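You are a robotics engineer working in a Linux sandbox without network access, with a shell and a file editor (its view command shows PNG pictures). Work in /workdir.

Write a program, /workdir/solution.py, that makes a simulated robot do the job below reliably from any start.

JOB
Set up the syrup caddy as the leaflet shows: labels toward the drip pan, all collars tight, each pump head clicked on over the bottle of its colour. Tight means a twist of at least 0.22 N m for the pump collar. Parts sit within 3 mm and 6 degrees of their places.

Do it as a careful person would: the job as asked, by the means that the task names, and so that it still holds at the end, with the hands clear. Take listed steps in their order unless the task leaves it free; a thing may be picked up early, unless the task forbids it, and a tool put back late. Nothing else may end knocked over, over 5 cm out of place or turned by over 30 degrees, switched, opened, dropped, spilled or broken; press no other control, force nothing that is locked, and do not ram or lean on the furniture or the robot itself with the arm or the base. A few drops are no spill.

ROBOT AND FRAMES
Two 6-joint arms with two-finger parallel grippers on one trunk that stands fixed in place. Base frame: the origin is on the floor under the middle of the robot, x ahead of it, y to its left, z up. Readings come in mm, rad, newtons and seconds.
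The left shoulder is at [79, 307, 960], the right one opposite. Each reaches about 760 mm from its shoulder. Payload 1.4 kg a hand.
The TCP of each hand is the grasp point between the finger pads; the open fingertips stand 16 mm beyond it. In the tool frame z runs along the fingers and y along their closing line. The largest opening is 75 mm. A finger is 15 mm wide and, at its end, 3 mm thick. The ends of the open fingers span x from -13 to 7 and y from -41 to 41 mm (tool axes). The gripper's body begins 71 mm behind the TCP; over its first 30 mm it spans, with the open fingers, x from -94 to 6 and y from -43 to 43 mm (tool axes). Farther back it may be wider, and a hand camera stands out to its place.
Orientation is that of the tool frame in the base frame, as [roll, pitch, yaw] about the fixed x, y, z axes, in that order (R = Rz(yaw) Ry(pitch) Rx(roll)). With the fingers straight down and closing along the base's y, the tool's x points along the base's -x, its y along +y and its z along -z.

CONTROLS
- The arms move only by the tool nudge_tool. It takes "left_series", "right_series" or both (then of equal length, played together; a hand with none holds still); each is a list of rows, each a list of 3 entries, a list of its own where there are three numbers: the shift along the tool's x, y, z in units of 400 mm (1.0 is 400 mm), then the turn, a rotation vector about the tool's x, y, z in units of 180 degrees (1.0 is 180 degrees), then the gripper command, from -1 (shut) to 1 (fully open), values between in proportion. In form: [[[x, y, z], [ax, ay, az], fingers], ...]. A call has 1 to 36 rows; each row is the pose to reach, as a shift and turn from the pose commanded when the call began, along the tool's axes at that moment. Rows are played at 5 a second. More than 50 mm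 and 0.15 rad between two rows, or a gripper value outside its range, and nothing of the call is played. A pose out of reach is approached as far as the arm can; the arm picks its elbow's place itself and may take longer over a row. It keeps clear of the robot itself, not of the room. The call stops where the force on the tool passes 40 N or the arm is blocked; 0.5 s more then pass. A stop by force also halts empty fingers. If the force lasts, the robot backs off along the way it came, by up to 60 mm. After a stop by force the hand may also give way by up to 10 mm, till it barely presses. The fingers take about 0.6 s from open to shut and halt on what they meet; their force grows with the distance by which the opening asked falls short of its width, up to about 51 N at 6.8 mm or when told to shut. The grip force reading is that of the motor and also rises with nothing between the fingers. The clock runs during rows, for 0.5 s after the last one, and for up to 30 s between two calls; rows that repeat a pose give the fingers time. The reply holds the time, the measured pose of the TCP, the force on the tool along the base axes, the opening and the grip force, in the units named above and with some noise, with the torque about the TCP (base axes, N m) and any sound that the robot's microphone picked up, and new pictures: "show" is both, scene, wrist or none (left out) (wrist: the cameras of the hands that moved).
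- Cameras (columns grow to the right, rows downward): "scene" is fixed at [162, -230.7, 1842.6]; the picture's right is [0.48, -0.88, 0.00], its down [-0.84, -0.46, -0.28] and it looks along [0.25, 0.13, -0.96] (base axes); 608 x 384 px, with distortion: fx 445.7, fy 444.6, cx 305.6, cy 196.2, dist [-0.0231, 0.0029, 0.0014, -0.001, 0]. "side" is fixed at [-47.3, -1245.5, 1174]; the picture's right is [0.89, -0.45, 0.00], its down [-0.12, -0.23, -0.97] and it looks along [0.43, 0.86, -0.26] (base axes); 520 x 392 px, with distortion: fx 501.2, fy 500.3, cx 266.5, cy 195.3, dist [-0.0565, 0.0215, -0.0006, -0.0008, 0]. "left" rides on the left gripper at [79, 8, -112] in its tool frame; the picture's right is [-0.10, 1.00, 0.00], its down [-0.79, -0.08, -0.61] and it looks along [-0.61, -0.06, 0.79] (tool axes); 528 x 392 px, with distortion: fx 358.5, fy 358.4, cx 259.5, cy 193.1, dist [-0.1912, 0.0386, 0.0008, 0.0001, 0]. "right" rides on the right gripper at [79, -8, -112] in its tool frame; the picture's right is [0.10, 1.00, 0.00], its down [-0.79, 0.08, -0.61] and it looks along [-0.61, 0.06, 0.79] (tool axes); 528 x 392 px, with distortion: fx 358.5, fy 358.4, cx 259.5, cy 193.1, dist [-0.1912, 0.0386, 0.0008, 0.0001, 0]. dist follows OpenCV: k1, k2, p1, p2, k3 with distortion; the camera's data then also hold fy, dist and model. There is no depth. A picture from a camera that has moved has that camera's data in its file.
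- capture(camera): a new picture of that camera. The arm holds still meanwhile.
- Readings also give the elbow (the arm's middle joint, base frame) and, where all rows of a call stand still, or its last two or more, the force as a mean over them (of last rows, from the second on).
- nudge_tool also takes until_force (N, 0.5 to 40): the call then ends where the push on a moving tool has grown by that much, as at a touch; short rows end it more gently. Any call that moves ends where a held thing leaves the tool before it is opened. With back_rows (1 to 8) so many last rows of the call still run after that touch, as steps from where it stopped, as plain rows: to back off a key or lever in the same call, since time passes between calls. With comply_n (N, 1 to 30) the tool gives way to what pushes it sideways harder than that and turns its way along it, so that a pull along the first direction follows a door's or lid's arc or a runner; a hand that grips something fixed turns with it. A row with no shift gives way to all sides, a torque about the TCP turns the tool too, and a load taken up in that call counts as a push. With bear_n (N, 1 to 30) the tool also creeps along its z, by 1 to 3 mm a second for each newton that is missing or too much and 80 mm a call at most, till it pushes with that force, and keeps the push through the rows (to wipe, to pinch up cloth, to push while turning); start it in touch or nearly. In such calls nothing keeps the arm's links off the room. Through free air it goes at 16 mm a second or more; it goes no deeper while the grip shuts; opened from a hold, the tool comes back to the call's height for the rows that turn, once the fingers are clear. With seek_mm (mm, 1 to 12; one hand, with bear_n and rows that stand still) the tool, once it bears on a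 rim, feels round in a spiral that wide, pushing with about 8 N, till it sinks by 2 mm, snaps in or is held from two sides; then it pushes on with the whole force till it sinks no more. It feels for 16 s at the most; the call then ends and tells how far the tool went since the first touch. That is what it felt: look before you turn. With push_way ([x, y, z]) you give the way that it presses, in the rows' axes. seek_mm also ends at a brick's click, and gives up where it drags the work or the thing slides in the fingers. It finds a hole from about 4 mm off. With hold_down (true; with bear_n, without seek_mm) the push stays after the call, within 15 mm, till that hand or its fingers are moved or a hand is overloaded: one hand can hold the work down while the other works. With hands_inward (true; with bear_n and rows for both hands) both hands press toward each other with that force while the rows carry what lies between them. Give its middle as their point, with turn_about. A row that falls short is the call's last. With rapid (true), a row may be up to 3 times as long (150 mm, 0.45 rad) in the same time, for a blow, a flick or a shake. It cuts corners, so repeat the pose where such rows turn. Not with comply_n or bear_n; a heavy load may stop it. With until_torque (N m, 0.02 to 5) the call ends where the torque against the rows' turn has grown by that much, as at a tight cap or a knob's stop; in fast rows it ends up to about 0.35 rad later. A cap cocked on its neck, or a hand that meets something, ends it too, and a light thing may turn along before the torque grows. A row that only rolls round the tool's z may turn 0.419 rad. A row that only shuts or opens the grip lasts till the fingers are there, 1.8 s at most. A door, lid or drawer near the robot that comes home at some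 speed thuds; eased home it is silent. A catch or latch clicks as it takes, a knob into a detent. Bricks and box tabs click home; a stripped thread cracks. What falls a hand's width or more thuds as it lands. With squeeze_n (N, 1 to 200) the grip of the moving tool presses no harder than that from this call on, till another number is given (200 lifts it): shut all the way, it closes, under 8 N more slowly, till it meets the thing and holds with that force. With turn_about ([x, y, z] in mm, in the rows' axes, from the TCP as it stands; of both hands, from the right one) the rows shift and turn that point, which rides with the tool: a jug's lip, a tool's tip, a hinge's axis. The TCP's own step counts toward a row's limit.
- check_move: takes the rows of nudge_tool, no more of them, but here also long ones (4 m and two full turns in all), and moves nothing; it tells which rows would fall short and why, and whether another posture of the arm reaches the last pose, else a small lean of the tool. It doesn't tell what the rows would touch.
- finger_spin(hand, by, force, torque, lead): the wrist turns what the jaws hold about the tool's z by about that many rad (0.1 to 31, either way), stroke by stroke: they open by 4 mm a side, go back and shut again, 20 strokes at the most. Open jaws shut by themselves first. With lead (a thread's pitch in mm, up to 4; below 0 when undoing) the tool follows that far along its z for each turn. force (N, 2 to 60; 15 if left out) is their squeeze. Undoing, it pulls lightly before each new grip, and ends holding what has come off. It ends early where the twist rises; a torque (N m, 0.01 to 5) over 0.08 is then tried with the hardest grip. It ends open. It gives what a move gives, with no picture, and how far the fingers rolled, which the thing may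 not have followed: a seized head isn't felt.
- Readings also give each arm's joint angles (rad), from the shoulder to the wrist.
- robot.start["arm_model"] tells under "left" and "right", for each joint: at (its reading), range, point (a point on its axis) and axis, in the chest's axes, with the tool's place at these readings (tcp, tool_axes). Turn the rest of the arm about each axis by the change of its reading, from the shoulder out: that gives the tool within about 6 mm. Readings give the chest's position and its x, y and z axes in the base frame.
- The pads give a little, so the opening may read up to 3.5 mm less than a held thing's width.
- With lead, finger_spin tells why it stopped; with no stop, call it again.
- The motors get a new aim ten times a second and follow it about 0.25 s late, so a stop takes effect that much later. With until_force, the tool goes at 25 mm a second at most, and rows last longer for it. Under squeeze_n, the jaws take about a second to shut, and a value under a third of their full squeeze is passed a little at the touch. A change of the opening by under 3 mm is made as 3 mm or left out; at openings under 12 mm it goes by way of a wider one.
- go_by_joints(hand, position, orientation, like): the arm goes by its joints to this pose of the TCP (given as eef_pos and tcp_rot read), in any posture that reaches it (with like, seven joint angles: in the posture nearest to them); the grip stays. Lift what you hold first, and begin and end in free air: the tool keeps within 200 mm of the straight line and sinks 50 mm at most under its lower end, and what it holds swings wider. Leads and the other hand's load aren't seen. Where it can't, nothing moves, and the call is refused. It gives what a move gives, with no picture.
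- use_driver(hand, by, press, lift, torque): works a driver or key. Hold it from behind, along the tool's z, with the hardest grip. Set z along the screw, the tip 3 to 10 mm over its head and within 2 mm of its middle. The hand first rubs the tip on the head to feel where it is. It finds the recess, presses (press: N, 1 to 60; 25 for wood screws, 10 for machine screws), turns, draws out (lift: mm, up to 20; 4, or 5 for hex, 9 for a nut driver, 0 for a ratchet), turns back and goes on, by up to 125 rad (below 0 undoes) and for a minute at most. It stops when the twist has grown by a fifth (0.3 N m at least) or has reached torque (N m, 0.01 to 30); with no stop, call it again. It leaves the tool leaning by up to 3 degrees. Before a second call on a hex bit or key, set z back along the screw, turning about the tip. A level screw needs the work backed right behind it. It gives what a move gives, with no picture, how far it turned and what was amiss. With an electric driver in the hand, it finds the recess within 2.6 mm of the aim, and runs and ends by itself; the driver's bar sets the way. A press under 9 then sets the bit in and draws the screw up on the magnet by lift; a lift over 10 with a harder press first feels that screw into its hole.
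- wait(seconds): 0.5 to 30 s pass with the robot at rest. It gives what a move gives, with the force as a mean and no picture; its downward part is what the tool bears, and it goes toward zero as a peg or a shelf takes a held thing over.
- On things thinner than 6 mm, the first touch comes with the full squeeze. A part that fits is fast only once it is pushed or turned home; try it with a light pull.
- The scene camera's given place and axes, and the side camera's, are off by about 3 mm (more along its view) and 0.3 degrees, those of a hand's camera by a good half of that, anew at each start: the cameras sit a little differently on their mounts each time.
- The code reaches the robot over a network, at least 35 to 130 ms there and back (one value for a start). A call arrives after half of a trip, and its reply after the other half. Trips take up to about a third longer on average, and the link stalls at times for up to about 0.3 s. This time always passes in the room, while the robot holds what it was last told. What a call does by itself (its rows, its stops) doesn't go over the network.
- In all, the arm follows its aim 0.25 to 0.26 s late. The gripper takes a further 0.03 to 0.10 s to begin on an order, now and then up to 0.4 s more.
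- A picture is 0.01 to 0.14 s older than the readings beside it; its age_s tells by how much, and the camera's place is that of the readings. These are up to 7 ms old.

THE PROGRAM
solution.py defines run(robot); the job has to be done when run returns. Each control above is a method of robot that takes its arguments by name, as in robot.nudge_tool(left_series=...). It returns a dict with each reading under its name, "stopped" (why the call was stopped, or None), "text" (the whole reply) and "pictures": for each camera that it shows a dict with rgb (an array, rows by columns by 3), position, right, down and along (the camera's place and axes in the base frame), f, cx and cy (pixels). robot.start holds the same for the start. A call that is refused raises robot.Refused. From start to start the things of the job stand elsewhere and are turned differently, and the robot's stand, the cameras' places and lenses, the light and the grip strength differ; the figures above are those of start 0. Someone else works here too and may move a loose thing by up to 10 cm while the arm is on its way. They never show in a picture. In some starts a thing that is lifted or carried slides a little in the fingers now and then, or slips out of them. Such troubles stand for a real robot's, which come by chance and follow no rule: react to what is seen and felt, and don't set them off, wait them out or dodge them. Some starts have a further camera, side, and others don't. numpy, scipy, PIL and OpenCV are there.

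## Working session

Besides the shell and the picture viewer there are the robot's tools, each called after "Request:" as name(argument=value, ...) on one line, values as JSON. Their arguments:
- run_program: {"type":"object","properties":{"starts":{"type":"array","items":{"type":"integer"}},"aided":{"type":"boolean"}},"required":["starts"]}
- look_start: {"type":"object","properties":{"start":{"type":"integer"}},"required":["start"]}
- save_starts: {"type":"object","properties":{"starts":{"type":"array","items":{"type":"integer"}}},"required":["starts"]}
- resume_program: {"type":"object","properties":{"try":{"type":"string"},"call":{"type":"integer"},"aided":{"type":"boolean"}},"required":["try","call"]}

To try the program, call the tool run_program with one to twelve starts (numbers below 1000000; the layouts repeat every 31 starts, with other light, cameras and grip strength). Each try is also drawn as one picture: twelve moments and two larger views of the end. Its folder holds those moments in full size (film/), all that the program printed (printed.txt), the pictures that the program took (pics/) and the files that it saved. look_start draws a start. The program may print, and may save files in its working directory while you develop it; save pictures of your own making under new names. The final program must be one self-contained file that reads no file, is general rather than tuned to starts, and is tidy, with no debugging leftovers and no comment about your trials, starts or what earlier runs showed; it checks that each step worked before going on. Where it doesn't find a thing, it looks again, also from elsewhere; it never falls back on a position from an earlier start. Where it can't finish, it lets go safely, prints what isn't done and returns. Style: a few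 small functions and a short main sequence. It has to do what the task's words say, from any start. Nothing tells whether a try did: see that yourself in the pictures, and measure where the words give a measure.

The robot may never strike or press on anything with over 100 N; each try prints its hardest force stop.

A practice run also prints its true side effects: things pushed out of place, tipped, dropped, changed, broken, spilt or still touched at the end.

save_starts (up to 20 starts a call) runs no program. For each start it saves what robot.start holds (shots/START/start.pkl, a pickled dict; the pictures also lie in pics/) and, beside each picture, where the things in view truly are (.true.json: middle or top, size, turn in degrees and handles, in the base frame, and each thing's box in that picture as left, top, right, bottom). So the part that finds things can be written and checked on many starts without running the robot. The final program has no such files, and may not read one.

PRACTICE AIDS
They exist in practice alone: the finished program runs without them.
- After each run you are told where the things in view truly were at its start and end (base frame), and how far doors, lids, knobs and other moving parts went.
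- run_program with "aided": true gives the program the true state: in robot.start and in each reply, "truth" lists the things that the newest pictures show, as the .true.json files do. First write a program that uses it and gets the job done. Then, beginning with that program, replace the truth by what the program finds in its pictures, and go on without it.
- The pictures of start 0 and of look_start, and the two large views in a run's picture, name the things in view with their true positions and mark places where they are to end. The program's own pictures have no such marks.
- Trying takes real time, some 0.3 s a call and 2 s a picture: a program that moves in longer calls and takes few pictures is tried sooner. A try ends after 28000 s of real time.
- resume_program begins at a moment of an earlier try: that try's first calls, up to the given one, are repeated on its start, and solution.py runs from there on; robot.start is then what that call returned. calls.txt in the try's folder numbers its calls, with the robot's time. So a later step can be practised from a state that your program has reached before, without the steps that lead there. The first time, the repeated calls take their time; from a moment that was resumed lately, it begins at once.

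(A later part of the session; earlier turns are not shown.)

```bash
cd /workdir && cat src/70_cell.py src/75_moves.py
```

```text
# ---------------------------------------------------------------- the robot at the table

TABLE_TOP = Shape([box(600, 0, TABLE - 100, TABLE, 500, 900)])
BODY = Shape([box(40, 0, 700, 856, 130, 433), box(-20, 0, 800, 2000, 43, 43, 43)]
             + [box(60, y, 800, 1250, 58, 58, 58) for y in (-300, 300)])
LEAFLETS = Shape([box(10, 0, 0, 290, 10, 700), box(-20, 0, 240, 290, 40, 700)])
RACK_HOLES = [flat(x, 0, 12) for x in (-60, 0, 60)]
SLIDE = np.diag(np.square([6, 0.3, 6, 0.01, 0.2, 0.01]))
TABLE_DEPTH, TABLE_WIDTH = 380, 645
LONG = ("caddy", "rack", "pan")  # a close picture shows too little of these to tell where they have gone
FOUND = {"caddy": 0.95, "rack": 0.85, "pan": 0.95, "bottle": 0.75, "pump": 0.95, "collar": 1.15, "head": 0.85}


class Cell:
    """The two arms and what is known of the parts."""

    def __init__(self, robot):
        self.robot, self.belief = robot, Belief()
        self.arms, self.active = [Arm(robot, side, self.belief) for side in SIDES], None
        self.camera = Frame(self.belief, camera_pose(robot.start["pictures"]["scene"]), spread(4, 5, 0.007, 0.007))
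        self.caddy, self.rack, self.pan = (Thing(self.belief, kind) for kind in ("caddy", "rack", "pan"))
        self.bottles, self.heads = ([Thing(self.belief, kind, c) for c in POCKETS] for kind in ("bottle", "head"))
        self.collars, self.pumps = ([Thing(self.belief, kind) for _ in POCKETS] for kind in ("collar", "pump"))
        self.parts = [self.caddy, self.rack, self.pan, *self.bottles, *self.heads, *self.collars, *self.pumps]
        for pump, hole in zip(self.pumps, RACK_HOLES):
            pump.put(hole, spread(1.5, 1, 0.02, 0), self.rack)
        self.low, self.high, self.sides = np.array([150.0, -600.0]), np.array([750.0, 600.0]), None

    @property
    def things(self):
        return [t for t in self.parts if not t.lost]

    def obstacles(self, *without):
        return [(t.shape, t.pose()) for t in self.things if t not in without] + [
            (LEAFLETS, pose(rot([0, 0.25, 0]), (self.high[0], 0, TABLE))), (BODY, np.eye(4)),
            (TABLE_TOP, np.eye(4))]

    def room(self, points, obstacles):
        """How far a cloud of points stays from obstacles and from the table's front and back."""
        gaps = [points[..., 0] - self.low[0] + 8, self.high[0] - points[..., 0] + 10]
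        return np.min(gaps + [shape.distance(carry(inv(T), points)) for shape, T in obstacles], (0, -1))

    def overview(self):
        """A picture of the whole table, with the arms out of the way."""
        self.retire()
        picture = Picture(self.robot.capture(camera="scene")["pictures"]["scene"], self.camera)
        balance(picture, self.things)
        return picture

    def spot(self, picture, thing, forms, near=None):
        """Seeks a part on the table in some forms, near a place or anywhere, and takes it to be where it shows."""
        low, high = (self.low, self.high) if near is None else np.clip([near - 125, near + 125], self.low, self.high)
        others = [t for t in self.things if not t.rests_on(thing)]
        standing = [(t.shape, t.pose()) for t in others]
        group = [t for t in self.parts if t.rests_on(thing)]
        found = [v for form in forms for v in find(picture, form, group, around(picture, thing, others), low, high)
                 if v[0] > FOUND[thing.kind] and self.room(carry(v[2], SHAPES[form].footprint), standing) > -5]
        _, form, T = max(found, key=lambda v: v[0], default=(0, None, None))
        if form and (thing.lost or form != thing.form or norm(T[:2, 3] - thing.pose()[:2, 3]) > 4):
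            thing.put(T, spread(12, 0.3, 0.002, 0.1))
            thing.form, thing.faces = form, np.zeros(4)
            self.belief.update(thing.relative(picture.camera)[1], np.diag([0.16, 0.16, 0, 0, 0, 100]), np.zeros(6))
            thing.agreement = measure(picture, thing, self.things)

    def look(self, arm):
        """Takes a hand picture, measures everything in it and seeks what is no longer in its place."""
        picture = arm.picture()
        for thing in self.things:
            grip = adjoint(inv(thing.local()))
            thing.agreement = measure(picture, thing, self.things, grip @ SLIDE @ grip.T if thing is arm.held else None)
        balance(picture, self.things)
        for thing in self.things:
            if thing.parent is None and thing.kind not in LONG and (thing.agreement or 1) < 0.43:
                self.spot(picture, thing, [thing.form], thing.pose()[:2, 3])
        for bottle in self.bottles:
            if not bottle.lost and not bottle.toppled and (bottle.agreement or 0) > 0.4:
                read_faces(picture, bottle, self.things)
        return picture

    def travel(self, arm, goal, opening=None):
        if self.active is not arm:
            self.retire()
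        self.active = arm
        if opening is not None and abs(opening - arm.opening) > 2:
            arm.fingers(opening)
        arm.glide(route(arm, goal, self.obstacles(arm.held)), 25 if arm.held else 40)

    def park(self, arm):
        aside = pointing((210, 495 * arm.s, 1010), 52 * DEG * arm.s, 0.2)
        arm.glide(route(arm, aside, self.obstacles(arm.held)), 25 if arm.held else 45)

    def retire(self):
        if self.active:
            self.park(self.active)
        self.active = None


def waypoints(s, start, goal):
    """Poses above both ends of a way, above the joints' way between them, and before the shoulder."""
    found = [pointing((330, 230 * s, z), -0.25 * s, 0.3) for z in (960, 1030)]
    for T in (start, goal):
        inward = unit(np.r_[[60, 300 * s] - T[:2, 3], 0])
        steps = [(0, 0), (60, 0), (130, 0), (60, 80), (60, -80)]
        found += [shifted(T, UP * up + inward * back + np.cross(UP, inward) * aside)
                  for up in (0, 40, 80, 130, 190) for back, aside in steps][1:]
    for q in np.linspace(inverse(s, start), inverse(s, goal), 4):
        found += [forward(s, q - [0, up, 0, 0, 0, 0])[0] for up in (0.15, 0.35)]
    return found


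def detour(nodes, penalty):
    """The cheapest way from the first pose to the second by way of others; legs are checked as they come up."""
    places, turns = np.array([T[:3, 3] for T in nodes]), np.array([T[:3, :3].ravel() for T in nodes])
    cost = 3 + np.hypot(norm(places - places[:, None], axis=2) / 12, norm(turns - turns[:, None], axis=2) * 12)
    unchecked = np.ones(cost.shape, bool)
    for _ in range(900):
        total, before = dijkstra(cost, indices=0, return_predecessors=True)
        way = [1]
        while way[0]:
            way.insert(0, before[way[0]])
        legs = [leg for leg in zip(way, way[1:]) if unchecked[leg]]
        if total[1] > 220:
            break
        if not legs:
            return [nodes[k] for k in way[1:]]
        for i, j in legs:
            cost[i, j] += penalty(between(nodes[i], nodes[j], 12, 0.06))
            unchecked[i, j] = False
    raise Failed("there is no free way for the hand")


def route(arm, goal, obstacles):
    """Poses through which the hand and its load get to the goal with room to spare."""
    start, balls = arm.pose(), hand_balls(arm.opening)
    if arm.held:
        balls = np.vstack([balls, load_balls(arm.held, arm.held.local())])
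    ends = clearance(obstacles, [start, goal], balls)
    least = min(0.07, arm.slack(start), arm.slack(goal)) - 0.01

    def penalty(path):
        if min(arm.slack(T) for T in path[::2]) < least:
            return 1e4
        places = np.array([T[:3, 3] for T in path])
        need = np.minimum(22, np.minimum(*[gap - 2 + 0.25 * norm(places - T[:3, 3], axis=1)
                                           for gap, T in zip(ends, (start, goal))]))
        return 15 * max(0, (need - clearance(obstacles, path, balls)).max())

    if penalty(between(start, goal, 12, 0.06)) == 0:
        return [goal]
    return detour([start, goal] + [T for T in waypoints(arm.s, start, goal) if penalty([T]) < 90], penalty)


# ---------------------------------------------------------------- looking round

def viewpoints(cell, target, distance, arms):
    """Poses (cost, arm, pose) from which a hand's camera sees a target just above the fingers."""
    found, obstacles = [], cell.obstacles()
    for arm in arms:
        ahead = np.arctan2(target[1] - 300 * arm.s, target[0] - 60)
        sight = arm.camera.guess[:3, 3] + distance * np.array([-np.sin(0.35), 0, np.cos(0.35)])
        for aside in np.arange(-120, 121, 20) * DEG:
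            for tilt in np.arange(0, 61, 10) * DEG:
                T = pointing(target, ahead + aside, tilt) @ pose(None, -sight)
                cost = strain(arm, [T]) + abs(aside) / 2 + abs(tilt - 0.3) + (arm is not cell.active) / 2
                if cost < np.inf and T[2, 3] > TABLE + 150 and clearance(obstacles, [T], hand_balls(75))[0] > 25:
                    found.append((cost, arm, T))
    return sorted(found, key=lambda v: v[0])


def look_at(cell, target, distance, arms=None):
    views = viewpoints(cell, target, distance, arms or [arm for arm in cell.arms if not arm.held])
    if not views:
        raise Failed("no hand gets a view of the place")
    cell.travel(*views[0][1:], 75)
    return cell.look(views[0][1])


def look_in_seat(cell, thing, parent, T):
    """Looks whether a part that was lost over a seat is in that seat."""
    locate(cell, parent)
    if norm((parent.pose() @ T)[:2, 3] - thing.last_place) < 30:
        thing.put(T, spread(2, 2, 0.02, 0.1), parent)
        look_at(cell, carry(thing.pose(), thing.shape.middle), 280)
        if thing.agreement is None or thing.missing:
            thing.lose()


def search_table(cell, thing):
    """Seeks a part with the scene camera, then with the hands from place to place; it may have fallen over."""
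    fallen = thing.last_place is not None
    forms = [form for form in FORMS[thing.kind] if form != "pump"] if fallen else [thing.kind]
    cell.spot(cell.overview(), thing, forms)
    places = [(cell.low[0] + x, y) for y in np.linspace(cell.low[1] + 60, 420, 6) for x in (100, 280)]
    for place in [thing.last_place] * fallen + places:
        if thing.lost:
            cell.spot(look_at(cell, np.r_[place, TABLE], 340), thing, forms, np.array(place))
    if thing.lost:
        raise Failed(f"the {thing.name} is nowhere to be seen")
    if fallen and thing.kind in ("collar", "head"):
        cell.spot(look_at(cell, thing.pose()[:3, 3], 320), thing, forms, thing.pose()[:2, 3])


def locate(cell, thing):
    """Seeks a part that is lost: in the seats that it was last taken from or to, then on the table."""
    if thing.lost and thing.parent:
        locate(cell, thing.parent)
    for seat in thing.seats[-2:]:
        if thing.lost:
            look_in_seat(cell, thing, *seat)
    if thing.lost:
        search_table(cell, thing)


def calibrate(cell, arm):
    """Learns the errors of an arm from views of the caddy and of the parts near the arm."""
    loose = np.array([t.pose()[:3, 3] for t in cell.things if t.parent is None and t is not cell.rack])
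    nearest = loose[np.argsort(np.abs(loose[:, 1] - 300 * arm.s))[:4]].mean(0)
    for target, distance in ((cell.caddy.pose()[:3, 3], 380), (nearest, 320)):
        views = viewpoints(cell, target, distance, [arm])
        for _, _, T in views[:16:5]:
            cell.travel(arm, T, 75)
            before, picture = (cell.belief.x.copy(), cell.belief.P.copy()), arm.picture()
            for thing in sorted(cell.things, key=lambda t: norm(t.pose()[:3, 3] - target) - t.shape.radius):
                thing.agreement = measure(picture, thing, cell.things)
            if np.median([t.agreement for t in cell.things if t.agreement is not None] or 0) > 0.42:
                balance(picture, cell.things)
                break
            cell.belief.x, cell.belief.P = before


def survey(cell):
    """Finds the parts and the bounds of the table, and calibrates the arms."""
    for arm in cell.arms:
        cell.park(arm)
    picture = cell.overview()
    cell.low[0] = front_edge(picture)
    cell.high[0] = cell.low[0] + TABLE_DEPTH
    for thing in cell.parts:
        if thing.lost and not thing.parent:
            cell.spot(picture, thing, [thing.kind])
        if thing is cell.rack and not thing.lost:
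            cell.low[1] = thing.pose()[1, 3] - 30
    locate(cell, cell.caddy)
    for arm in cell.arms:
        calibrate(cell, arm)
    for thing in cell.parts:
        locate(cell, thing)
    cell.sides = cell.rack.pose()[1, 3] + np.array([10, TABLE_WIDTH])


# ---------------------------------------------------------------- choosing grips

Hold = namedtuple("Hold", "cost arm grip pose")
Move = namedtuple("Move", "cost arm grip start end final")


@contextmanager
def supposing(poses):
    """Plans as if some loose parts stood at other poses, or (None) were not there."""
    guesses = {thing: thing.guess for thing in poses}
    for thing, T in poses.items():
        thing.guess = None if T is None else T @ inv(thing.pose()) @ thing.guess
    yield
    for thing, guess in guesses.items():
        thing.guess = guess


def holds(cell, thing, place, rise, room, like=None):
    """The ways to hold a part at a place, the cheapest first; like limits them to the grips of other holds."""
    obstacles, grasps, found = cell.obstacles(thing), GRASPS[thing.form], []
    everything = [(arm, grip) for arm in cell.arms for grip in range(len(grasps))]
    for arm, grip in everything if like is None else list({(hold.arm, hold.grip): 0 for hold in like})[:40]:
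        cost, turned = stance(arm, thing, grasps[grip], place, rise, obstacles, GRIP_WIDTH[thing.kind] + room)
        if turned is not None:
            found.append(Hold(cost + awkwardness(turned, grasps[grip]), arm, grip, turned))
    return sorted(found, key=lambda hold: hold.cost)


def lift_of(thing):
    return WAY_IN[thing.kind] if thing.parent else 25


def finger_room(thing):
    """The room that the fingers want round a part; beside the pan in the caddy they have to edge their way in."""
    return -2 if thing.kind == "pan" and thing.parent else GRIP_ROOM[thing.kind]


def picks_of(cell, thing):
    return holds(cell, thing, thing.pose() @ thing.shape.rest, lift_of(thing), finger_room(thing))


def puts_of(cell, thing, goal):
    grasps = GRASPS[thing.kind]
    puts = holds(cell, thing, goal, WAY_IN[thing.kind], 3 if thing is cell.pan else 8)
    if thing is cell.pan:
        dipped = goal @ pose(rot([DIP, 0, 0])) @ inv(goal)
        puts = [hold for hold in puts if hold.arm.slack(dipped @ hold.pose @ grasps[hold.grip]) > 0.15]
    excess = [tilt_of(grasps[hold.grip]) - MOST_TILT[thing.kind] * DEG for hold in puts]
    puts = [hold._replace(cost=hold.cost + (over > 0) * (4 + 20 * over)) for hold, over in zip(puts, excess)]
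    return sorted(puts, key=lambda hold: hold.cost)


def pairs(picks, puts):
    return [Move(a.cost + b.cost, a.arm, a.grip, a.pose, b.pose, True)
            for a in picks for b in puts if (a.arm, a.grip) == (b.arm, b.grip)]


def free_spots(cell, thing, shape, kept=()):
    """For a few roomy places on the table, the poses in which a part can rest there, upright or as a toppled shape."""
    grid = np.array([[x, y, TABLE] for x in range(260, 541, 20) for y in np.arange(*cell.sides, 20)], float)
    alike = TURNS[thing.kind] if abs(shape.rest[2, 2]) > 0.9 else 1
    turns = [flat(yaw=yaw * DEG) for yaw in range(0, 360 // alike, 30)]
    points = np.stack([grid[:, None] + carry(T, shape.footprint) for T in turns], 1)
    room = cell.room(points, [(t.shape, t.pose()) for t in cell.things if t is not thing])
    room[points[..., 1].max(-1) > cell.sides[1]] = 0
    if kept:
        room[cell.room(points, kept) < 23] = 0
    most = room.max(1)
    cost = np.abs(grid[:, 0] - 380) + 0.5 * np.abs(grid[:, 1]) - 4 * np.minimum(most, 60) + 100 * (most < 22)
    cost[most < 12] = np.inf
    for _ in range(14):
        k = cost.argmin()
        if cost[k] < np.inf:
            yield [shifted(T, grid[k]) @ shape.rest for T, gap in zip(turns, room[k]) if gap >= min(22, most[k] - 2)]
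        cost[norm(grid - grid[k], axis=1) < 60] = np.inf


def stopover(cell, thing, puts=(), kept=()):
    """The cheapest move to a spot clear of the shapes in kept, with the cost of going on to one of the puts."""
    picks, moves = picks_of(cell, thing), []
    enough = sum(found[0].cost for found in (picks, puts) if found) + 4
    for spots in free_spots(cell, thing, thing.shape, kept):
        for spot in spots:
            onward = cheapest(pairs(holds(cell, thing, spot, 25, GRIP_ROOM[thing.kind], puts), puts))
            if onward or not puts:
                moves += [move._replace(cost=move.cost + 1 + (onward.cost if puts else 0), final=False)
                          for move in pairs(picks, holds(cell, thing, spot, 25, 14, picks))]
        if moves and cheapest(moves).cost < enough:
            break
    return cheapest(moves)


def next_move(cell, thing, goal):
    """The move of a part to its goal, or to a spot on the way where the grip is changed."""
    picks, puts = picks_of(cell, thing), puts_of(cell, thing, goal)
    move = cheapest(pairs(picks, puts))
    if thing.kind != "pump" and picks and puts and (not move or move.cost > picks[0].cost + puts[0].cost + 3):
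        move = cheapest(filter(None, (move, stopover(cell, thing, puts))))
    return move


def resting_places(cell, thing, form):
    """The poses in which a part can be left in a form, each with the height from which it is lowered."""
    if form != "pump":
        return [(spot, 25) for spots in free_spots(cell, thing, SHAPES[form]) for spot in spots]
    taken = [pump.local() for pump in cell.pumps if pump.parent is cell.rack]
    return [(cell.rack.pose() @ T, WAY_IN["pump"]) for T in RACK_HOLES if all(norm((T - P)[:3, 3]) > 20 for P in taken)]


def righting_move(cell, thing):
    """The move that turns a toppled part a quarter toward upright, or lays it so that this can be done."""
    forms = [form for form in FORMS[thing.kind] if 0.5 < SHAPES[form].rest[2, 2] - thing.shape.rest[2, 2] < 1.5]
    puts = [hold for form in forms for place, rise in resting_places(cell, thing, form)
            for hold in holds(cell, thing, place, rise, 14)]
    puts.sort(key=lambda hold: hold.cost)
    return cheapest(pairs(picks_of(cell, thing), puts)) or puts and stopover(cell, thing, puts)


def hinders(other, thing, move):
    """Whether another part stands in the way of a move, or of the hand that makes it."""
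    hand = [backed_off(T @ GRASPS[thing.form][move.grip], by) for T in (move.start, move.end) for by in (0, 55)]
    gap = SHAPES[thing.kind].distance(carry(inv(move.end) @ other.pose(), other.shape.footprint)).min()
    return gap < 23 or clearance([(other.shape, other.pose())], hand, hand_balls(60)).min() < 5
```

```bash
cd /workdir && cat src/90_main.py src/85_recover.py src/30_belief.py
```

```text
# ---------------------------------------------------------------- the job

def put_pan(cell):
    if cell.pan.parent is not cell.caddy:
        bring_near(cell)
        cell.spot(cell.overview(), cell.pan, ["pan"])
    install(cell, cell.pan, cell.caddy, flat(*RECESS))
    view_pan(cell)
    if not sits(cell.pan, cell.caddy, flat(*RECESS)):
        raise Failed("the pan does not lie in its recess")


def put_bottle(cell, k):
    bottle = cell.bottles[k]
    front = front_face(cell, bottle)
    install(cell, bottle, cell.caddy, flat(*POCKETS[bottle.colour]) @ quarter(-front))
    if bottle.faces[front] < 0.3:
        view_faces(cell, bottle, [front])
    if label_candidates(bottle) != [front]:
        raise Failed(f"the label of the {bottle.name} faces the wrong way")


def put_pump(cell, k):
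    """The pumps are taken from the near end of the rack."""
    free = [pump for pump in cell.pumps if pump.parent not in cell.bottles[:k]]
    pump = min(free, key=lambda t: t.pose()[0, 3] if t.parent is cell.rack else -1)
    install(cell, pump, cell.bottles[k], flat(z=26))


def put_collar(cell, k):
    install(cell, cell.collars[k], cell.bottles[k], flat(z=122))


def tighten_collar(cell, k):
    if cell.collars[k].parent is not cell.bottles[k]:
        put_collar(cell, k)
    tighten(cell, cell.collars[k])


def put_head(cell, k):
    head, pump = cell.heads[k], next(pump for pump in cell.pumps if pump.parent is cell.bottles[k])
    T = flat(z=122, yaw=yaw_of(cell.caddy.pose()) - yaw_of(pump.pose()))
    if head.parent is not pump:
        install(cell, head, pump, T)
    if not (head.clicked and sits(head, pump, T)):
        refit(cell, head, T)
    if not (head.clicked and sits(head, pump, T)):
        raise Failed(f"the {head.name} does not click on straight")


def for_each_colour(name, step):
    return [(name.format(colour), partial(step, k=k)) for k, colour in enumerate(POCKETS)]


STEPS = [("lay the drip pan in", put_pan),
         ("slide the caddy within reach", bring_near),
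         *for_each_colour("stand the {} bottle in", put_bottle),
         *for_each_colour("put a pump into the {} bottle", put_pump),
         *for_each_colour("put a collar on the {} bottle", put_collar),
         *for_each_colour("tighten the {} bottle's collar", tighten_collar),
         *for_each_colour("click the {} head on", put_head)]


def attempt(cell, name, *actions):
    """Carries out a step, starting it afresh a few times if need be; tells whether it worked."""
    for _ in range(5):
        try:
            for action in actions:
                action(cell)
            return True
        except (Failed, cell.robot.Refused) as trouble:
            print(f"Trouble in the step '{name}': {trouble}")
    return False


def run(robot):
    cell = Cell(robot)
    going = attempt(cell, "find the parts", survey)
    for name, step in STEPS:
        going = going and attempt(cell, name, free_hands, find_lost, step)
        if not going:
            print("Not done:", name)
    if not attempt(cell, "draw the hands clear", free_hands, Cell.retire):
        print("Not done: draw the hands clear")
# ---------------------------------------------------------------- after a mishap

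def put_away(cell, arm):
    """Puts the held part down again, upright if its grip allows that."""
    thing, obstacles = arm.held, cell.obstacles(arm.held)
    for form in FORMS[thing.kind]:
        best = cheapest(stance(arm, thing, inv(thing.local()), place, height, obstacles, arm.opening + 14)
                        for place, height in resting_places(cell, thing, form))
        if best and best[1] is not None:
            return put_down(cell, arm, best[1])
    raise Failed(f"there is no place to put the {thing.name} back")


def rise(cell, arm):
    """Draws a hand that is down among the parts back and up, as far as that is free."""
    start, balls = arm.pose(), hand_balls(arm.opening)
    path = [backed_off(start, by) for by in range(15, 151, 15)]
    free = (clearance(cell.obstacles(arm.held), path, balls) > 3) & [arm.slack(T) > 0.06 for T in path]
    reach = np.argmin(np.r_[free, False])
    if reach and start[2, 3] < TABLE + 220:
        arm.glide([path[reach - 1]], 20)


def free_hands(cell):
    """Gets the hands empty and clear of the parts after a step has failed."""
    for arm in cell.arms:
        if arm.held and not gripped(arm, arm.held):
            arm.held.lose()
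            arm.held = None
        if arm.grip == -1 and not arm.held:
            open_and_withdraw(arm, arm.opening + 12)
    if cell.active and len(cell.things) < len(cell.parts):
        rise(cell, cell.active)
    for arm in cell.arms:
        if arm.held:
            locate(cell, cell.caddy)
            locate(cell, cell.rack)
            put_away(cell, arm)


def find_lost(cell):
    for thing in cell.parts:
        locate(cell, thing)


# ---------------------------------------------------------------- what is known, and how well

class Belief:
    """A Kalman filter over slots of six numbers each."""

    def __init__(self, slots=30):
        self.x, self.P = np.zeros(6 * slots), np.zeros((6 * slots, 6 * slots))
        self.free = [slice(6 * k, 6 * k + 6) for k in range(slots)]

    def slot(self, spread):
        slot = self.free.pop()
        self.fade(slot, spread, 0)
        return slot

    def fade(self, slot, spread, keep):
        """Keeps that share of what is known of a slot; the rest falls back to zero with that spread."""
        self.x[slot] *= keep
        self.P[slot] *= keep
        self.P[:, slot] *= keep
        self.loosen(slot, np.multiply(spread, np.sqrt(1 - keep ** 2)))

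    def loosen(self, slot, spread):
        self.P[slot, slot] += np.diag(np.square(spread))

    def update(self, G, info, pull):
        """Takes in a measurement of G x, given by its information matrix and vector."""
        PG = self.P @ G.T
        gain = PG @ inv(np.eye(6) + info @ G @ PG)
        self.x += gain @ pull
        self.P -= gain @ info @ PG.T
        self.P = (self.P + self.P.T) / 2


def spread(place, height, lean, yaw):
    return np.array([place, place, height, lean, lean, yaw])


class Frame:
    """A frame whose pose on its parent (or in the base frame) is estimated."""

    def __init__(self, belief, T, doubt, parent=None):
        self.belief, self.slot, self.guess, self.parent = belief, belief.slot(doubt), T, parent
        self.table = np.array([0.07, -0.17, 5.05])

    @property
    def lost(self):
        return self.guess is None or bool(self.parent and self.parent.lost)

    def put(self, T, doubt, parent=None):
        self.guess, self.parent = T, parent
        self.belief.fade(self.slot, doubt, 0)

    def local(self):
        return self.guess @ twist(self.belief.x[self.slot])

    def pose(self):
        return self.parent.pose() @ self.local() if self.parent else self.local()

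    def jacobian(self):
        J = self.parent.jacobian() if self.parent else np.zeros((6, len(self.belief.x)))
        J[:, self.slot] += adjoint(self.pose())
        return J

    def relative(self, other):
        """The pose in another frame, and how a small twist of it depends on the belief."""
        T = self.pose()
        return inv(other.pose()) @ T, adjoint(inv(T)) @ (self.jacobian() - other.jacobian())


SEEN = {"caddy": 0.42, "rack": 0.38, "pan": 0.38, "bottle": 0.28, "pump": 0.27, "collar": 0.38, "head": 0.42}


class Thing(Frame):
    def __init__(self, belief, kind, colour=None):
        super().__init__(belief, None, np.zeros(6))
        self.kind, self.form, self.colour = kind, kind, colour
        self.name = f"{colour} {kind}" if colour else kind
        self.last_place = self.agreement = None
        self.seats, self.faces, self.clicked, self.caution = [], np.zeros(4), False, 4

    @property
    def shape(self):
        return SHAPES["squeezed bottle" if self.kind == "bottle" and isinstance(self.parent, Arm) else self.form]

    @property
    def toppled(self):
        return self.form != self.kind

    @property
    def base(self):
        """The part that stands on the table and bears this one."""
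        return self.parent.base if isinstance(self.parent, Thing) else self

    @property
    def missing(self):
        """Whether the last picture showed its place without it."""
        return self.agreement is not None and self.agreement < SEEN[self.kind]

    def note_seat(self):
        if isinstance(self.parent, Thing):
            self.seats.append((self.parent, self.local()))

    def lose(self):
        self.note_seat()
        self.last_place = self.pose()[:2, 3]
        self.guess = self.parent = self.agreement = None
        self.form = self.kind

    def rests_on(self, other):
        return self is other or isinstance(self.parent, Thing) and self.parent.rests_on(other)


# ---------------------------------------------------------------- measuring in pictures

FINGER = np.array([[6.5, 0, 15], [6.5, 3, 15], [-4, 0, 15], [-4, 3, 15], [7, 0, -62], [7, 26, -50], [7, 25, -70],
                   [-52, 0, -34], [-52, 14, -34], [-62, 0, -62]], float)
Fit = namedtuple("Fit", "twist info pull agreement share")


def sample(image, uv):
    uv = uv.astype(np.float32)
    return cv2.remap(image, uv[..., 0], uv[..., 1], cv2.INTER_LINEAR, borderMode=cv2.BORDER_REPLICATE)


def blur(image, sigma):
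    return cv2.GaussianBlur(image, (0, 0), sigma)


def camera_pose(data):
    return pose(Rotation.from_matrix(np.c_[data["right"], data["down"], data["along"]]).as_matrix(), data["position"])


class Picture:
    def __init__(self, data, camera, opening=None):
        """A picture from the camera's frame; a hand's picture has the fingers in it at that opening."""
        self.data, self.camera = data, camera
        self.light = blur((data["rgb"].astype(np.float32) / 255 + 0.01) ** 2.2, 0.7)
        self.gain = 26 / (blur(self.light.mean(2), 4) + 0.006) ** 0.7
        self.clear = np.zeros(self.gain.shape, np.uint8)
        self.clear[3:-3, 3:-3] = 1
        if opening is not None:
            self.mask_fingers(opening)
        gx, gy = (cv2.Sobel(self.light, -1, k, 1 - k) * self.gain[..., None] / 8 for k in (1, 0))
        xx, xy, yy = (blur((a * b).sum(2), 0.6) for a, b in ((gx, gx), (gx, gy), (gy, gy)))
        self.grain = np.dstack([xx - yy, 2 * xy]) * (self.clear / (xx + yy + 2.5))[..., None]

    @cached_property
    def paints(self):
        return paints(self)

    def mask_fingers(self, opening):
        hand = np.zeros_like(self.clear)
        hand[int(self.data["cy"] + 105):] = 1
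        for s in (-1, 1):
            uv = self.pixels(carry(inv(self.camera.local()), (FINGER + [0, opening / 2, 0]) * [1, s, 1]))
            cv2.fillConvexPoly(hand, cv2.convexHull(uv.astype(np.int32)), 1)
        self.clear[cv2.dilate(hand, np.ones((9, 9))) > 0] = 0

    def pixels(self, points):
        """Where points, given in the camera's frame, show."""
        d = self.data
        k1, k2, p1, p2, k3 = d["dist"]
        depth = np.maximum(points[..., 2], 1.0)
        x, y = points[..., 0] / depth, points[..., 1] / depth
        r = np.minimum(x * x + y * y, 1.6)
        g = 1 + r * (k1 + r * (k2 + r * k3))
        return np.stack([d["f"] * (x * g + 2 * p1 * x * y + p2 * (r + 2 * x * x)) + d["cx"],
                         d["fy"] * (y * g + p1 * (r + 2 * y * y) + 2 * p2 * x * y) + d["cy"]], -1)

    def read(self, image, uv):
        """The nearest pixels' values; outside the picture, those of its border."""
        h, w = self.clear.shape
        return image[np.clip(uv[..., 1] + 0.5, 0, h - 1).astype(int), np.clip(uv[..., 0] + 0.5, 0, w - 1).astype(int)]

    def shows(self, T, points, others):
        """Which points of the frame T lie in the picture with nothing else before them."""
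        seen = self.read(self.clear, self.pixels(carry(T, points))) > 0
        for shape, place in others:
            back = inv(place)
            seen[seen] = ~shape.hides(carry(back @ T, points[seen]), back[:3, 3])
        return seen

    def trace(self, shape, T, others, gap=2.0):
        """The shape's visible outline at the pose T in the camera's frame, about every gap pixels."""
        every = max(1, int(gap * norm(carry(T, shape.middle)) / self.data["f"] + 0.5))
        points, ways = shape.outline(inv(T)[:3, 3], every)
        seen = self.shows(T, points, others)
        points, ways = points[seen], ways[seen]
        uv = self.pixels(carry(T, points))
        along = unit(self.pixels(carry(T, points + 0.2 * ways)) - uv)
        flow = np.stack([(self.pixels(carry(T @ twist(d), points)) - uv) / d.sum()
                         for d in np.diag(spread(0.1, 0.1, 1e-3, 1e-3))], -1)
        return uv, along[:, ::-1] * [-1, 1], flow, seen.mean() if len(seen) else 0

    def agreement(self, grain, uv, across):
        """From 0 for clutter toward 1 where the picture's edges run as the outline does."""
        g = self.read(grain, uv)
        return (g[..., 0] @ (across[:, 0] ** 2 - across[:, 1] ** 2) + g[..., 1] @ (2 * across.prod(1))) / len(across)

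    def nearest_edges(self, uv, across, reach):
        """For each outline point, the offset of the likeliest edge across it and a weight."""
        s = np.arange(-reach - 1, reach + 1.01, 0.5)
        path = uv[:, None] + across[:, None] * s[:, None]
        along = across[:, None, ::-1] * [-1, 1]
        v = sum(sample(self.light, path + k * along) for k in (-1, 0, 1)) / 3
        g = norm(v[:, 2:] - v[:, :-2], axis=2) * self.read(self.gain, uv)[:, None]
        a, b, c = g[:, :-2], g[:, 1:-1], g[:, 2:]
        score = ((b >= a) & (b > c) & (b > 1.2)) * np.sqrt(b) * np.exp(-(s[2:-2] / reach) ** 2)
        best = np.arange(len(uv)), score.argmax(1)
        a, b, c = a[best], b[best], c[best]
        return s[2:-2][best[1]] + 0.25 * (a - c) / np.minimum(a - 2 * b + c, -1e-6), (score[best] > 0) * b / (b + 4)


def search(picture, uv, across, flow, prior):
    """The twist, within the prior's doubt, that lays the outline best on the picture's edges."""
    every = 1 + len(uv) // 130
    uv, across, flow = uv[::every], across[::every], flow[::every]
    motion = np.einsum("nai,naj->ij", flow, flow) / len(uv)
    doubt = np.sqrt(np.trace(motion @ prior))
    rng, stiff, best = np.random.default_rng(0), inv(prior), np.zeros((1, 6))
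    for size, count, sigma, keep in ((1e3, int(min(300 + 30 * doubt ** 2, 12000)), min(doubt / 2, 2.5), 30),
                                     (2.0, 1500, 1.2, 8), (0.8, 400, 0.5, 1)):
        root = np.linalg.cholesky(inv(stiff / 1.7 + motion / size ** 2))
        tries = np.vstack([best, best[rng.integers(len(best), size=count)] + rng.normal(size=(count, 6)) @ root.T])
        moved = uv + (tries @ flow.reshape(-1, 6).T).reshape(len(tries), -1, 2)
        score = picture.agreement(blur(picture.grain, max(sigma, 0.5)), moved, across)
        best = tries[np.argsort(0.004 * ((tries @ stiff) * tries).sum(1) - score)[:keep]]
    return best[0]


def fit(picture, shape, T, prior, others=()):
    """Fits a shape to the picture's edges near the pose T (camera's frame)."""
    uv, across, flow, _ = picture.trace(shape, T, others)
    if len(uv) < 14:
        return None
    x, stiff = search(picture, uv, across, flow, prior), inv(prior)
    for reach in (3, 2, 1.5):
        uv, across, flow, share = picture.trace(shape, T @ twist(x), others)
        if len(uv) < 14:
            return None
        offset, weight = picture.nearest_edges(uv, across, reach)
        H = np.einsum("na,nai->ni", across, flow)
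        offset = offset + H @ x
        for _ in range(5):
            w = weight / (1 + ((offset - H @ x) * 3 / reach) ** 2) ** 2 / (0.5 + len(uv) / 300)
            info, pull = H.T @ (H * w[:, None]), H.T @ (w * offset)
            x = np.linalg.solve(info + stiff, pull)
    return Fit(x, info, pull, picture.agreement(picture.grain, uv, across), share)


def around(picture, thing, things):
    """The shapes of the other things, with their poses in the camera's frame."""
    back = inv(picture.camera.pose())
    return [(t.shape, back @ t.pose()) for t in things if t is not thing]


def measure(picture, thing, things, slide=None):
    """Corrects the belief by what the picture shows of a thing. Gives the agreement, None if out of view.

    slide is a further doubt about a held thing; it is taken on only if it gives a clearly better fit.
    A bottle may slide far, so it is sought lower down too.
    """
    belief, others = thing.belief, around(picture, thing, things)
    T, G = thing.relative(picture.camera)
    sight = np.r_[0.007 * (inv(T)[:3, 3] - thing.shape.middle), 0, 0, 0]
    floor = np.diag(spread(0.15, 0.15, 0.002, 0.002) ** 2) + np.outer(sight, sight)
    prior = G @ belief.P @ G.T + floor
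    found = fit(picture, thing.shape, T, prior, others)
    if found is None or found.share < (0.1 if thing.kind == "caddy" else 0.3):
        return None
    if slide is not None:
        sinkings = [flat(z=-depth) for depth in ((0, 12, 24) if thing.kind == "bottle" else (0,))]
        wide, sinking = max(((fit(picture, thing.shape, T @ S, prior + slide, others), S) for S in sinkings),
                            key=lambda v: v[0].agreement if v[0] else 0)
        if wide and wide.agreement > max(found.agreement + 0.1, 0.35):
            belief.P[thing.slot, thing.slot] += slide
            thing.guess, found = thing.guess @ sinking, wide
    if found.agreement > SEEN[thing.kind]:
        soften = inv(np.eye(6) + found.info @ floor)
        belief.update(G, soften @ found.info, soften @ found.pull)
    return found.agreement
```

```bash
cd /workdir && cat src/20_shapes.py && diff -r old/src_037 src
```

```text
# ---------------------------------------------------------------- shapes of the parts

def box(x, y, z0, z1, a, b, corner=0.0, fillet=0.0):
    """An upright prism about (x, y) with half widths a and b."""
    return x, y, z0, z1, a, b, corner, fillet


def rod(z0, z1, radius, fillet=0.0):
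    return box(0, 0, z0, z1, radius, radius, radius, fillet)


def line(a, b, radius=0.0):
    """Edge samples: place, direction and the radius by which the edge is rounded."""
    a, b = np.array(a, float), np.array(b, float)
    n = max(2, int(norm(b - a)))
    return np.c_[a + np.outer((np.arange(n) + 0.5) / n, b - a), np.tile(unit(b - a), (n, 1)), np.full(n, radius)]


def moved(T, edges):
    return np.c_[carry(T, edges[:, :3]), edges[:, 3:6] @ T[:3, :3].T, edges[:, 6]]


def ring(x, y, z, a, b, corner=0.0, radius=0.0):
    parts = []
    for k in range(4):
        p, q = (a - corner, b - corner) if k % 2 == 0 else (b - corner, a - corner)
        n = int(corner * np.pi / 2)
        t = (np.arange(n) + 0.5) / max(n, 1) * np.pi / 2
        c, s = np.cos(t), np.sin(t)
        E = np.c_[p + corner * c, q + corner * s, 0 * t, -s, c, 0 * t, np.full(n, radius)]
        if q > 0.5:
            E = np.vstack([line((p + corner, -q, 0), (p + corner, q, 0), radius), E])
        parts.append(moved(flat(x, y, z, k * np.pi / 2), E))
    return np.vstack(parts)


def edges_of(x, y, z0, z1, a, b, corner, fillet):
    corners = sorted({(x + i * (a - corner), y + j * (b - corner)) for i in (-1, 1) for j in (-1, 1)})
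    rings = [ring(x, y, z, a - fillet, b - fillet, corner - fillet, fillet) for z in (z0 + fillet, z1 - fillet)]
    return np.vstack(rings + [line((*c, z0 + fillet), (*c, z1 - fillet), corner) for c in corners])


def panel(y, x, z0, z1):
    corners = [(x, y, z0), (-x, y, z0), (-x, y, z1), (x, y, z1)]
    return np.vstack([line(corners[i - 1], corners[i]) for i in range(4)])


class Shape:
    rest = np.eye(4)

    def __init__(self, solids, marks=(), plain=(), keep=None):
        """The edges of the solids and the marks show in pictures; plain solids only take up room."""
        self.solids = np.array([*solids, *plain], float)
        self.edges = np.vstack([edges_of(*s) for s in solids] + list(marks))
        if keep:
            self.edges = self.edges[keep(*self.edges[:, :3].T)]
        self.hulls = [np.vstack([ring(x, y, z, a, b, corner)[::3, :3] for z in (z0, z1)])
                      for x, y, z0, z1, a, b, corner, _ in self.solids]
        x, y, z0, z1, a, b = self.solids.T[:6]
        low, high = np.c_[x - a, y - b, z0].min(0), np.c_[x + a, y + b, z1].max(0)
        self.middle, self.radius = (low + high) / 2, norm(high - low) / 2

    @cached_property
    def footprint(self):
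        return np.vstack([np.vstack(self.hulls)[::4] * [k, k, 0] for k in (1, 0.4)]) + 7.5 * UP

    def distance(self, points):
        """Signed distance of points from the surface."""
        nearest = np.inf
        for x, y, z0, z1, a, b, corner, fillet in self.solids:
            u, v = np.abs(points[..., 0] - x) - a + corner, np.abs(points[..., 1] - y) - b + corner
            u = np.hypot(np.maximum(u, 0), np.maximum(v, 0)) + np.minimum(np.maximum(u, v), 0) - corner + fillet
            v = np.abs(points[..., 2] - (z0 + z1) / 2) - (z1 - z0) / 2 + fillet
            d = np.hypot(np.maximum(u, 0), np.maximum(v, 0)) + np.minimum(np.maximum(u, v), 0) - fillet
            nearest = np.minimum(nearest, d)
        return nearest

    def hides(self, points, eye):
        ways = unit(eye - points)
        along = ((self.middle - points) * ways).sum(1)
        near = norm(points + ways * np.maximum(along, 0)[:, None] - self.middle, axis=1) < self.radius
        first = np.maximum(along - self.radius, 0)[near, None]
        steps = first + np.linspace(0, 1, 40) ** 1.6 * (along[near, None] + self.radius - first)
        near[near] = self.distance(points[near, None] + ways[near, None] * steps[..., None]).min(1) < -0.4
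        return near

    def outline(self, eye, every):
        """Places and directions of the edges and silhouettes that the eye sees."""
        E = self.edges[::every]
        across = unit(np.cross(E[:, 3:6], E[:, :3] - eye))
        round_ = E[:, 6] > 0
        E, across = np.vstack([E, E[round_]]), np.vstack([across, -across[round_]])
        points = E[:, :3] + across * E[:, 6:]
        real = (E[:, 6] == 0) | (self.distance(points + 0.5 * across) > 0.48)
        real[real] = ~self.hides(points[real], eye)
        return points[real], E[real, 3:6]


class Toppled(Shape):
    def __init__(self, upright, tip, spin):
        """A shape spun about its axis and tipped over; rest is the pose that the upright shape then has."""
        T = pose(rot([0, tip, 0])) @ flat(yaw=spin)
        self.rest = T = shifted(T, -np.r_[carry(T, upright.middle)[:2], carry(T, np.vstack(upright.hulls))[:, 2].min()])
        self.edges, self.hulls = moved(T, upright.edges), [carry(T, hull) for hull in upright.hulls]
        self.upright, self.middle, self.radius = upright, carry(T, upright.middle), upright.radius

    def distance(self, points):
        return self.upright.distance(carry(inv(self.rest), points))


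def bottle_shape(half, corner):
    return Shape([box(0, 0, 1.2, 106.3, half, half, corner, corner), rod(106.3, 109.5, 15), rod(118, 126.1, 13)],
                 [ring(0, 0, 126.1, 8.2, 8.2, 8.2), line((0, 0, 110), (0, 0, 118), 12.3)], [rod(109, 119, 12.3)])


POCKETS = {"yellow": (-78, 28, 12), "red": (0, 28, 12), "blue": (78, 28, 12)}
RECESS, BAR_PITCH = (0, -38, 12), 11
SHAPES = {
    "caddy": Shape([box(0, 28, 19, 42, 120, 37), box(0, 0, 0, 19, 120, 65)],
                   [ring(x, y, 42, 24, 24) for x, y, _ in POCKETS.values()]
                   + [ring(0, -38, 19, 101.5, 20.6), panel(-9.2, 55, 26.9, 40.2)],
                   [box(0, 28, 0, 42, 120, 37)], lambda x, y, z: (z > 4) & ((y < -8.9) | (abs(z - 19) > 0.1))),
    "pan": Shape([box(0, 0, 0, 18, 100.2, 20, 6)],
                 [line((x + d, -16, 17.7), (x + d, 16, 17.7)) for x in range(-88, 89, BAR_PITCH) for d in (-1.6, 1.6)],
                 keep=lambda x, y, z: z > 1),
    "bottle": bottle_shape(22.6, 3.5),
    "squeezed bottle": bottle_shape(22.0, 3.9),
    "rack": Shape([box(0, 0, 92, 112, 95, 20), box(0, 0, 0, 8, 95, 35)] + [box(x, 0, 8, 92, 5, 20) for x in (-90, 90)],
                  keep=lambda x, y, z: (z > 2) & ((abs(x) < 94.9) | (abs(z - 92) > 0.1))),
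    "pump": Shape([rod(0, 70, 2.6), rod(72, 100, 7.5), rod(100, 102.5, 12.1), rod(102.5, 122.3, 7), rod(122.3, 134, 4)],
                  keep=lambda x, y, z: (z < 67) | (z > 71)),
    "collar": Shape([rod(0, 15.5, 17.55)], [ring(0, 0, 15.5, 7.5, 7.5, 7.5), ring(0, 0, 0, 14, 14, 14)]),
    "head": Shape([rod(0, 15, 11.4), rod(17, 25, 13.4, 1.7)],
                  [line((0, -15, 20), (0, -35, 19.5), 3.5), line((0, -37.3, 18), (0, -40.3, 12.5), 3.5),
                   ring(0, 0, 0, 4.3, 4.3, 4.3)],
                  [rod(14, 18, 11.4), box(0, -25, 16.7, 22.9, 3.1, 14, 3.1, 3.1), box(0, -39, 12, 20, 2, 2, 2)],
                  lambda x, y, z: (y < -14) | (z < 14) | (z > 18.8)),
}
TOPPLED = {"lying bottle": ("bottle", 90, 0), "lying pump": ("pump", 84, 0),
           "collar on edge": ("collar", 90, 0), "upturned collar": ("collar", 180, 0),
           "head on its left": ("head", 83, 14), "head on its right": ("head", 83, 166),
           "upturned head": ("head", 180, 0)}
SHAPES |= {form: Toppled(SHAPES[kind], tip * DEG, spin * DEG) for form, (kind, tip, spin) in TOPPLED.items()}
FORMS = {kind: [kind] + [form for form in TOPPLED if TOPPLED[form][0] == kind] for kind in SHAPES}


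diff -r old/src_037/10_geometry.py src/10_geometry.py
93c93
< LOW = np.array([-2.583, -1.536, 0.45, -1.536, 0.035, -2.059])
---
> LOW = np.array([-2.583, -1.536, 0.6, -1.536, 0.035, -2.059])
diff -r old/src_037/20_shapes.py src/20_shapes.py
117c117
< RECESS = (0, -38, 12)
---
> RECESS, BAR_PITCH = (0, -38, 12), 11
124c124
<                  [line((x + d, -16, 17.7), (x + d, 16, 17.7)) for x in range(-88, 89, 11) for d in (-1.6, 1.6)],
---
>                  [line((x + d, -16, 17.7), (x + d, 16, 17.7)) for x in range(-88, 89, BAR_PITCH) for d in (-1.6, 1.6)],
diff -r old/src_037/70_cell.py src/70_cell.py
9a10
> LONG = ("caddy", "rack", "pan")  # a close picture shows too little of these to tell where they have gone
72c73
<             if thing.parent is None and thing not in (self.caddy, self.rack) and (thing.agreement or 1) < 0.43:
---
>             if thing.parent is None and thing.kind not in LONG and (thing.agreement or 1) < 0.43:
diff -r old/src_037/75_moves.py src/75_moves.py
32a33,37
> def finger_room(thing):
>     """The room that the fingers want round a part; beside the pan in the caddy they have to edge their way in."""
>     return -2 if thing.kind == "pan" and thing.parent else GRIP_ROOM[thing.kind]
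> 
> 
34c39
<     return holds(cell, thing, thing.pose() @ thing.shape.rest, lift_of(thing), GRIP_ROOM[thing.kind])
---
>     return holds(cell, thing, thing.pose() @ thing.shape.rest, lift_of(thing), finger_room(thing))
diff -r old/src_037/80_steps.py src/80_steps.py
57,58c57,58
<     turn = inv(thing.pose()) @ start
<     reach_for(cell, arm, thing, lambda: thing.pose() @ turn @ grasp, GRIP_WIDTH[thing.kind] + GRIP_ROOM[thing.kind])
---
>     turn, opening = inv(thing.pose()) @ start, GRIP_WIDTH[thing.kind] + max(finger_room(thing), 5)
>     reach_for(cell, arm, thing, lambda: thing.pose() @ turn @ grasp, opening)
304,307c304
<     if thing is cell.pan:
<         thing.put(T @ turn, spread(4, 2, 0.02, 0.02), parent)
<         look_at(cell, thing.pose()[:3, 3], 300)
<     if thing.missing or not sits(thing, parent, T):
---
>     if not sits(thing, parent, T):
308a306,320
> 
> 
> def view_pan(cell):
>     """Measures the pan from afar. Its bars all look alike, so it is also tried some bars farther along."""
>     pan = cell.pan
>     pan.put(pan.local(), spread(4, 2, 0.02, 0.02), pan.parent)
>     picture = look_at(cell, pan.pose()[:3, 3], 300)
>     confirm(cell, pan, pan.pose())
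>     T, others = pan.relative(picture.camera)[0], around(picture, pan, cell.things)
> 
>     def score(bars):
>         uv, across = picture.trace(pan.shape, T @ flat(bars * BAR_PITCH), others, 1)[:2]
>         return picture.agreement(picture.grain, uv, across) - 0.018 * np.sqrt(abs(bars))
> 
>     pan.guess = pan.guess @ flat(max(range(-4, 5), key=score) * BAR_PITCH)
diff -r old/src_037/90_main.py src/90_main.py
5a6
>         cell.spot(cell.overview(), cell.pan, ["pan"])
6a8,10
>     view_pan(cell)
>     if not sits(cell.pan, cell.caddy, flat(*RECESS)):
>         raise Failed("the pan does not lie in its recess")
```

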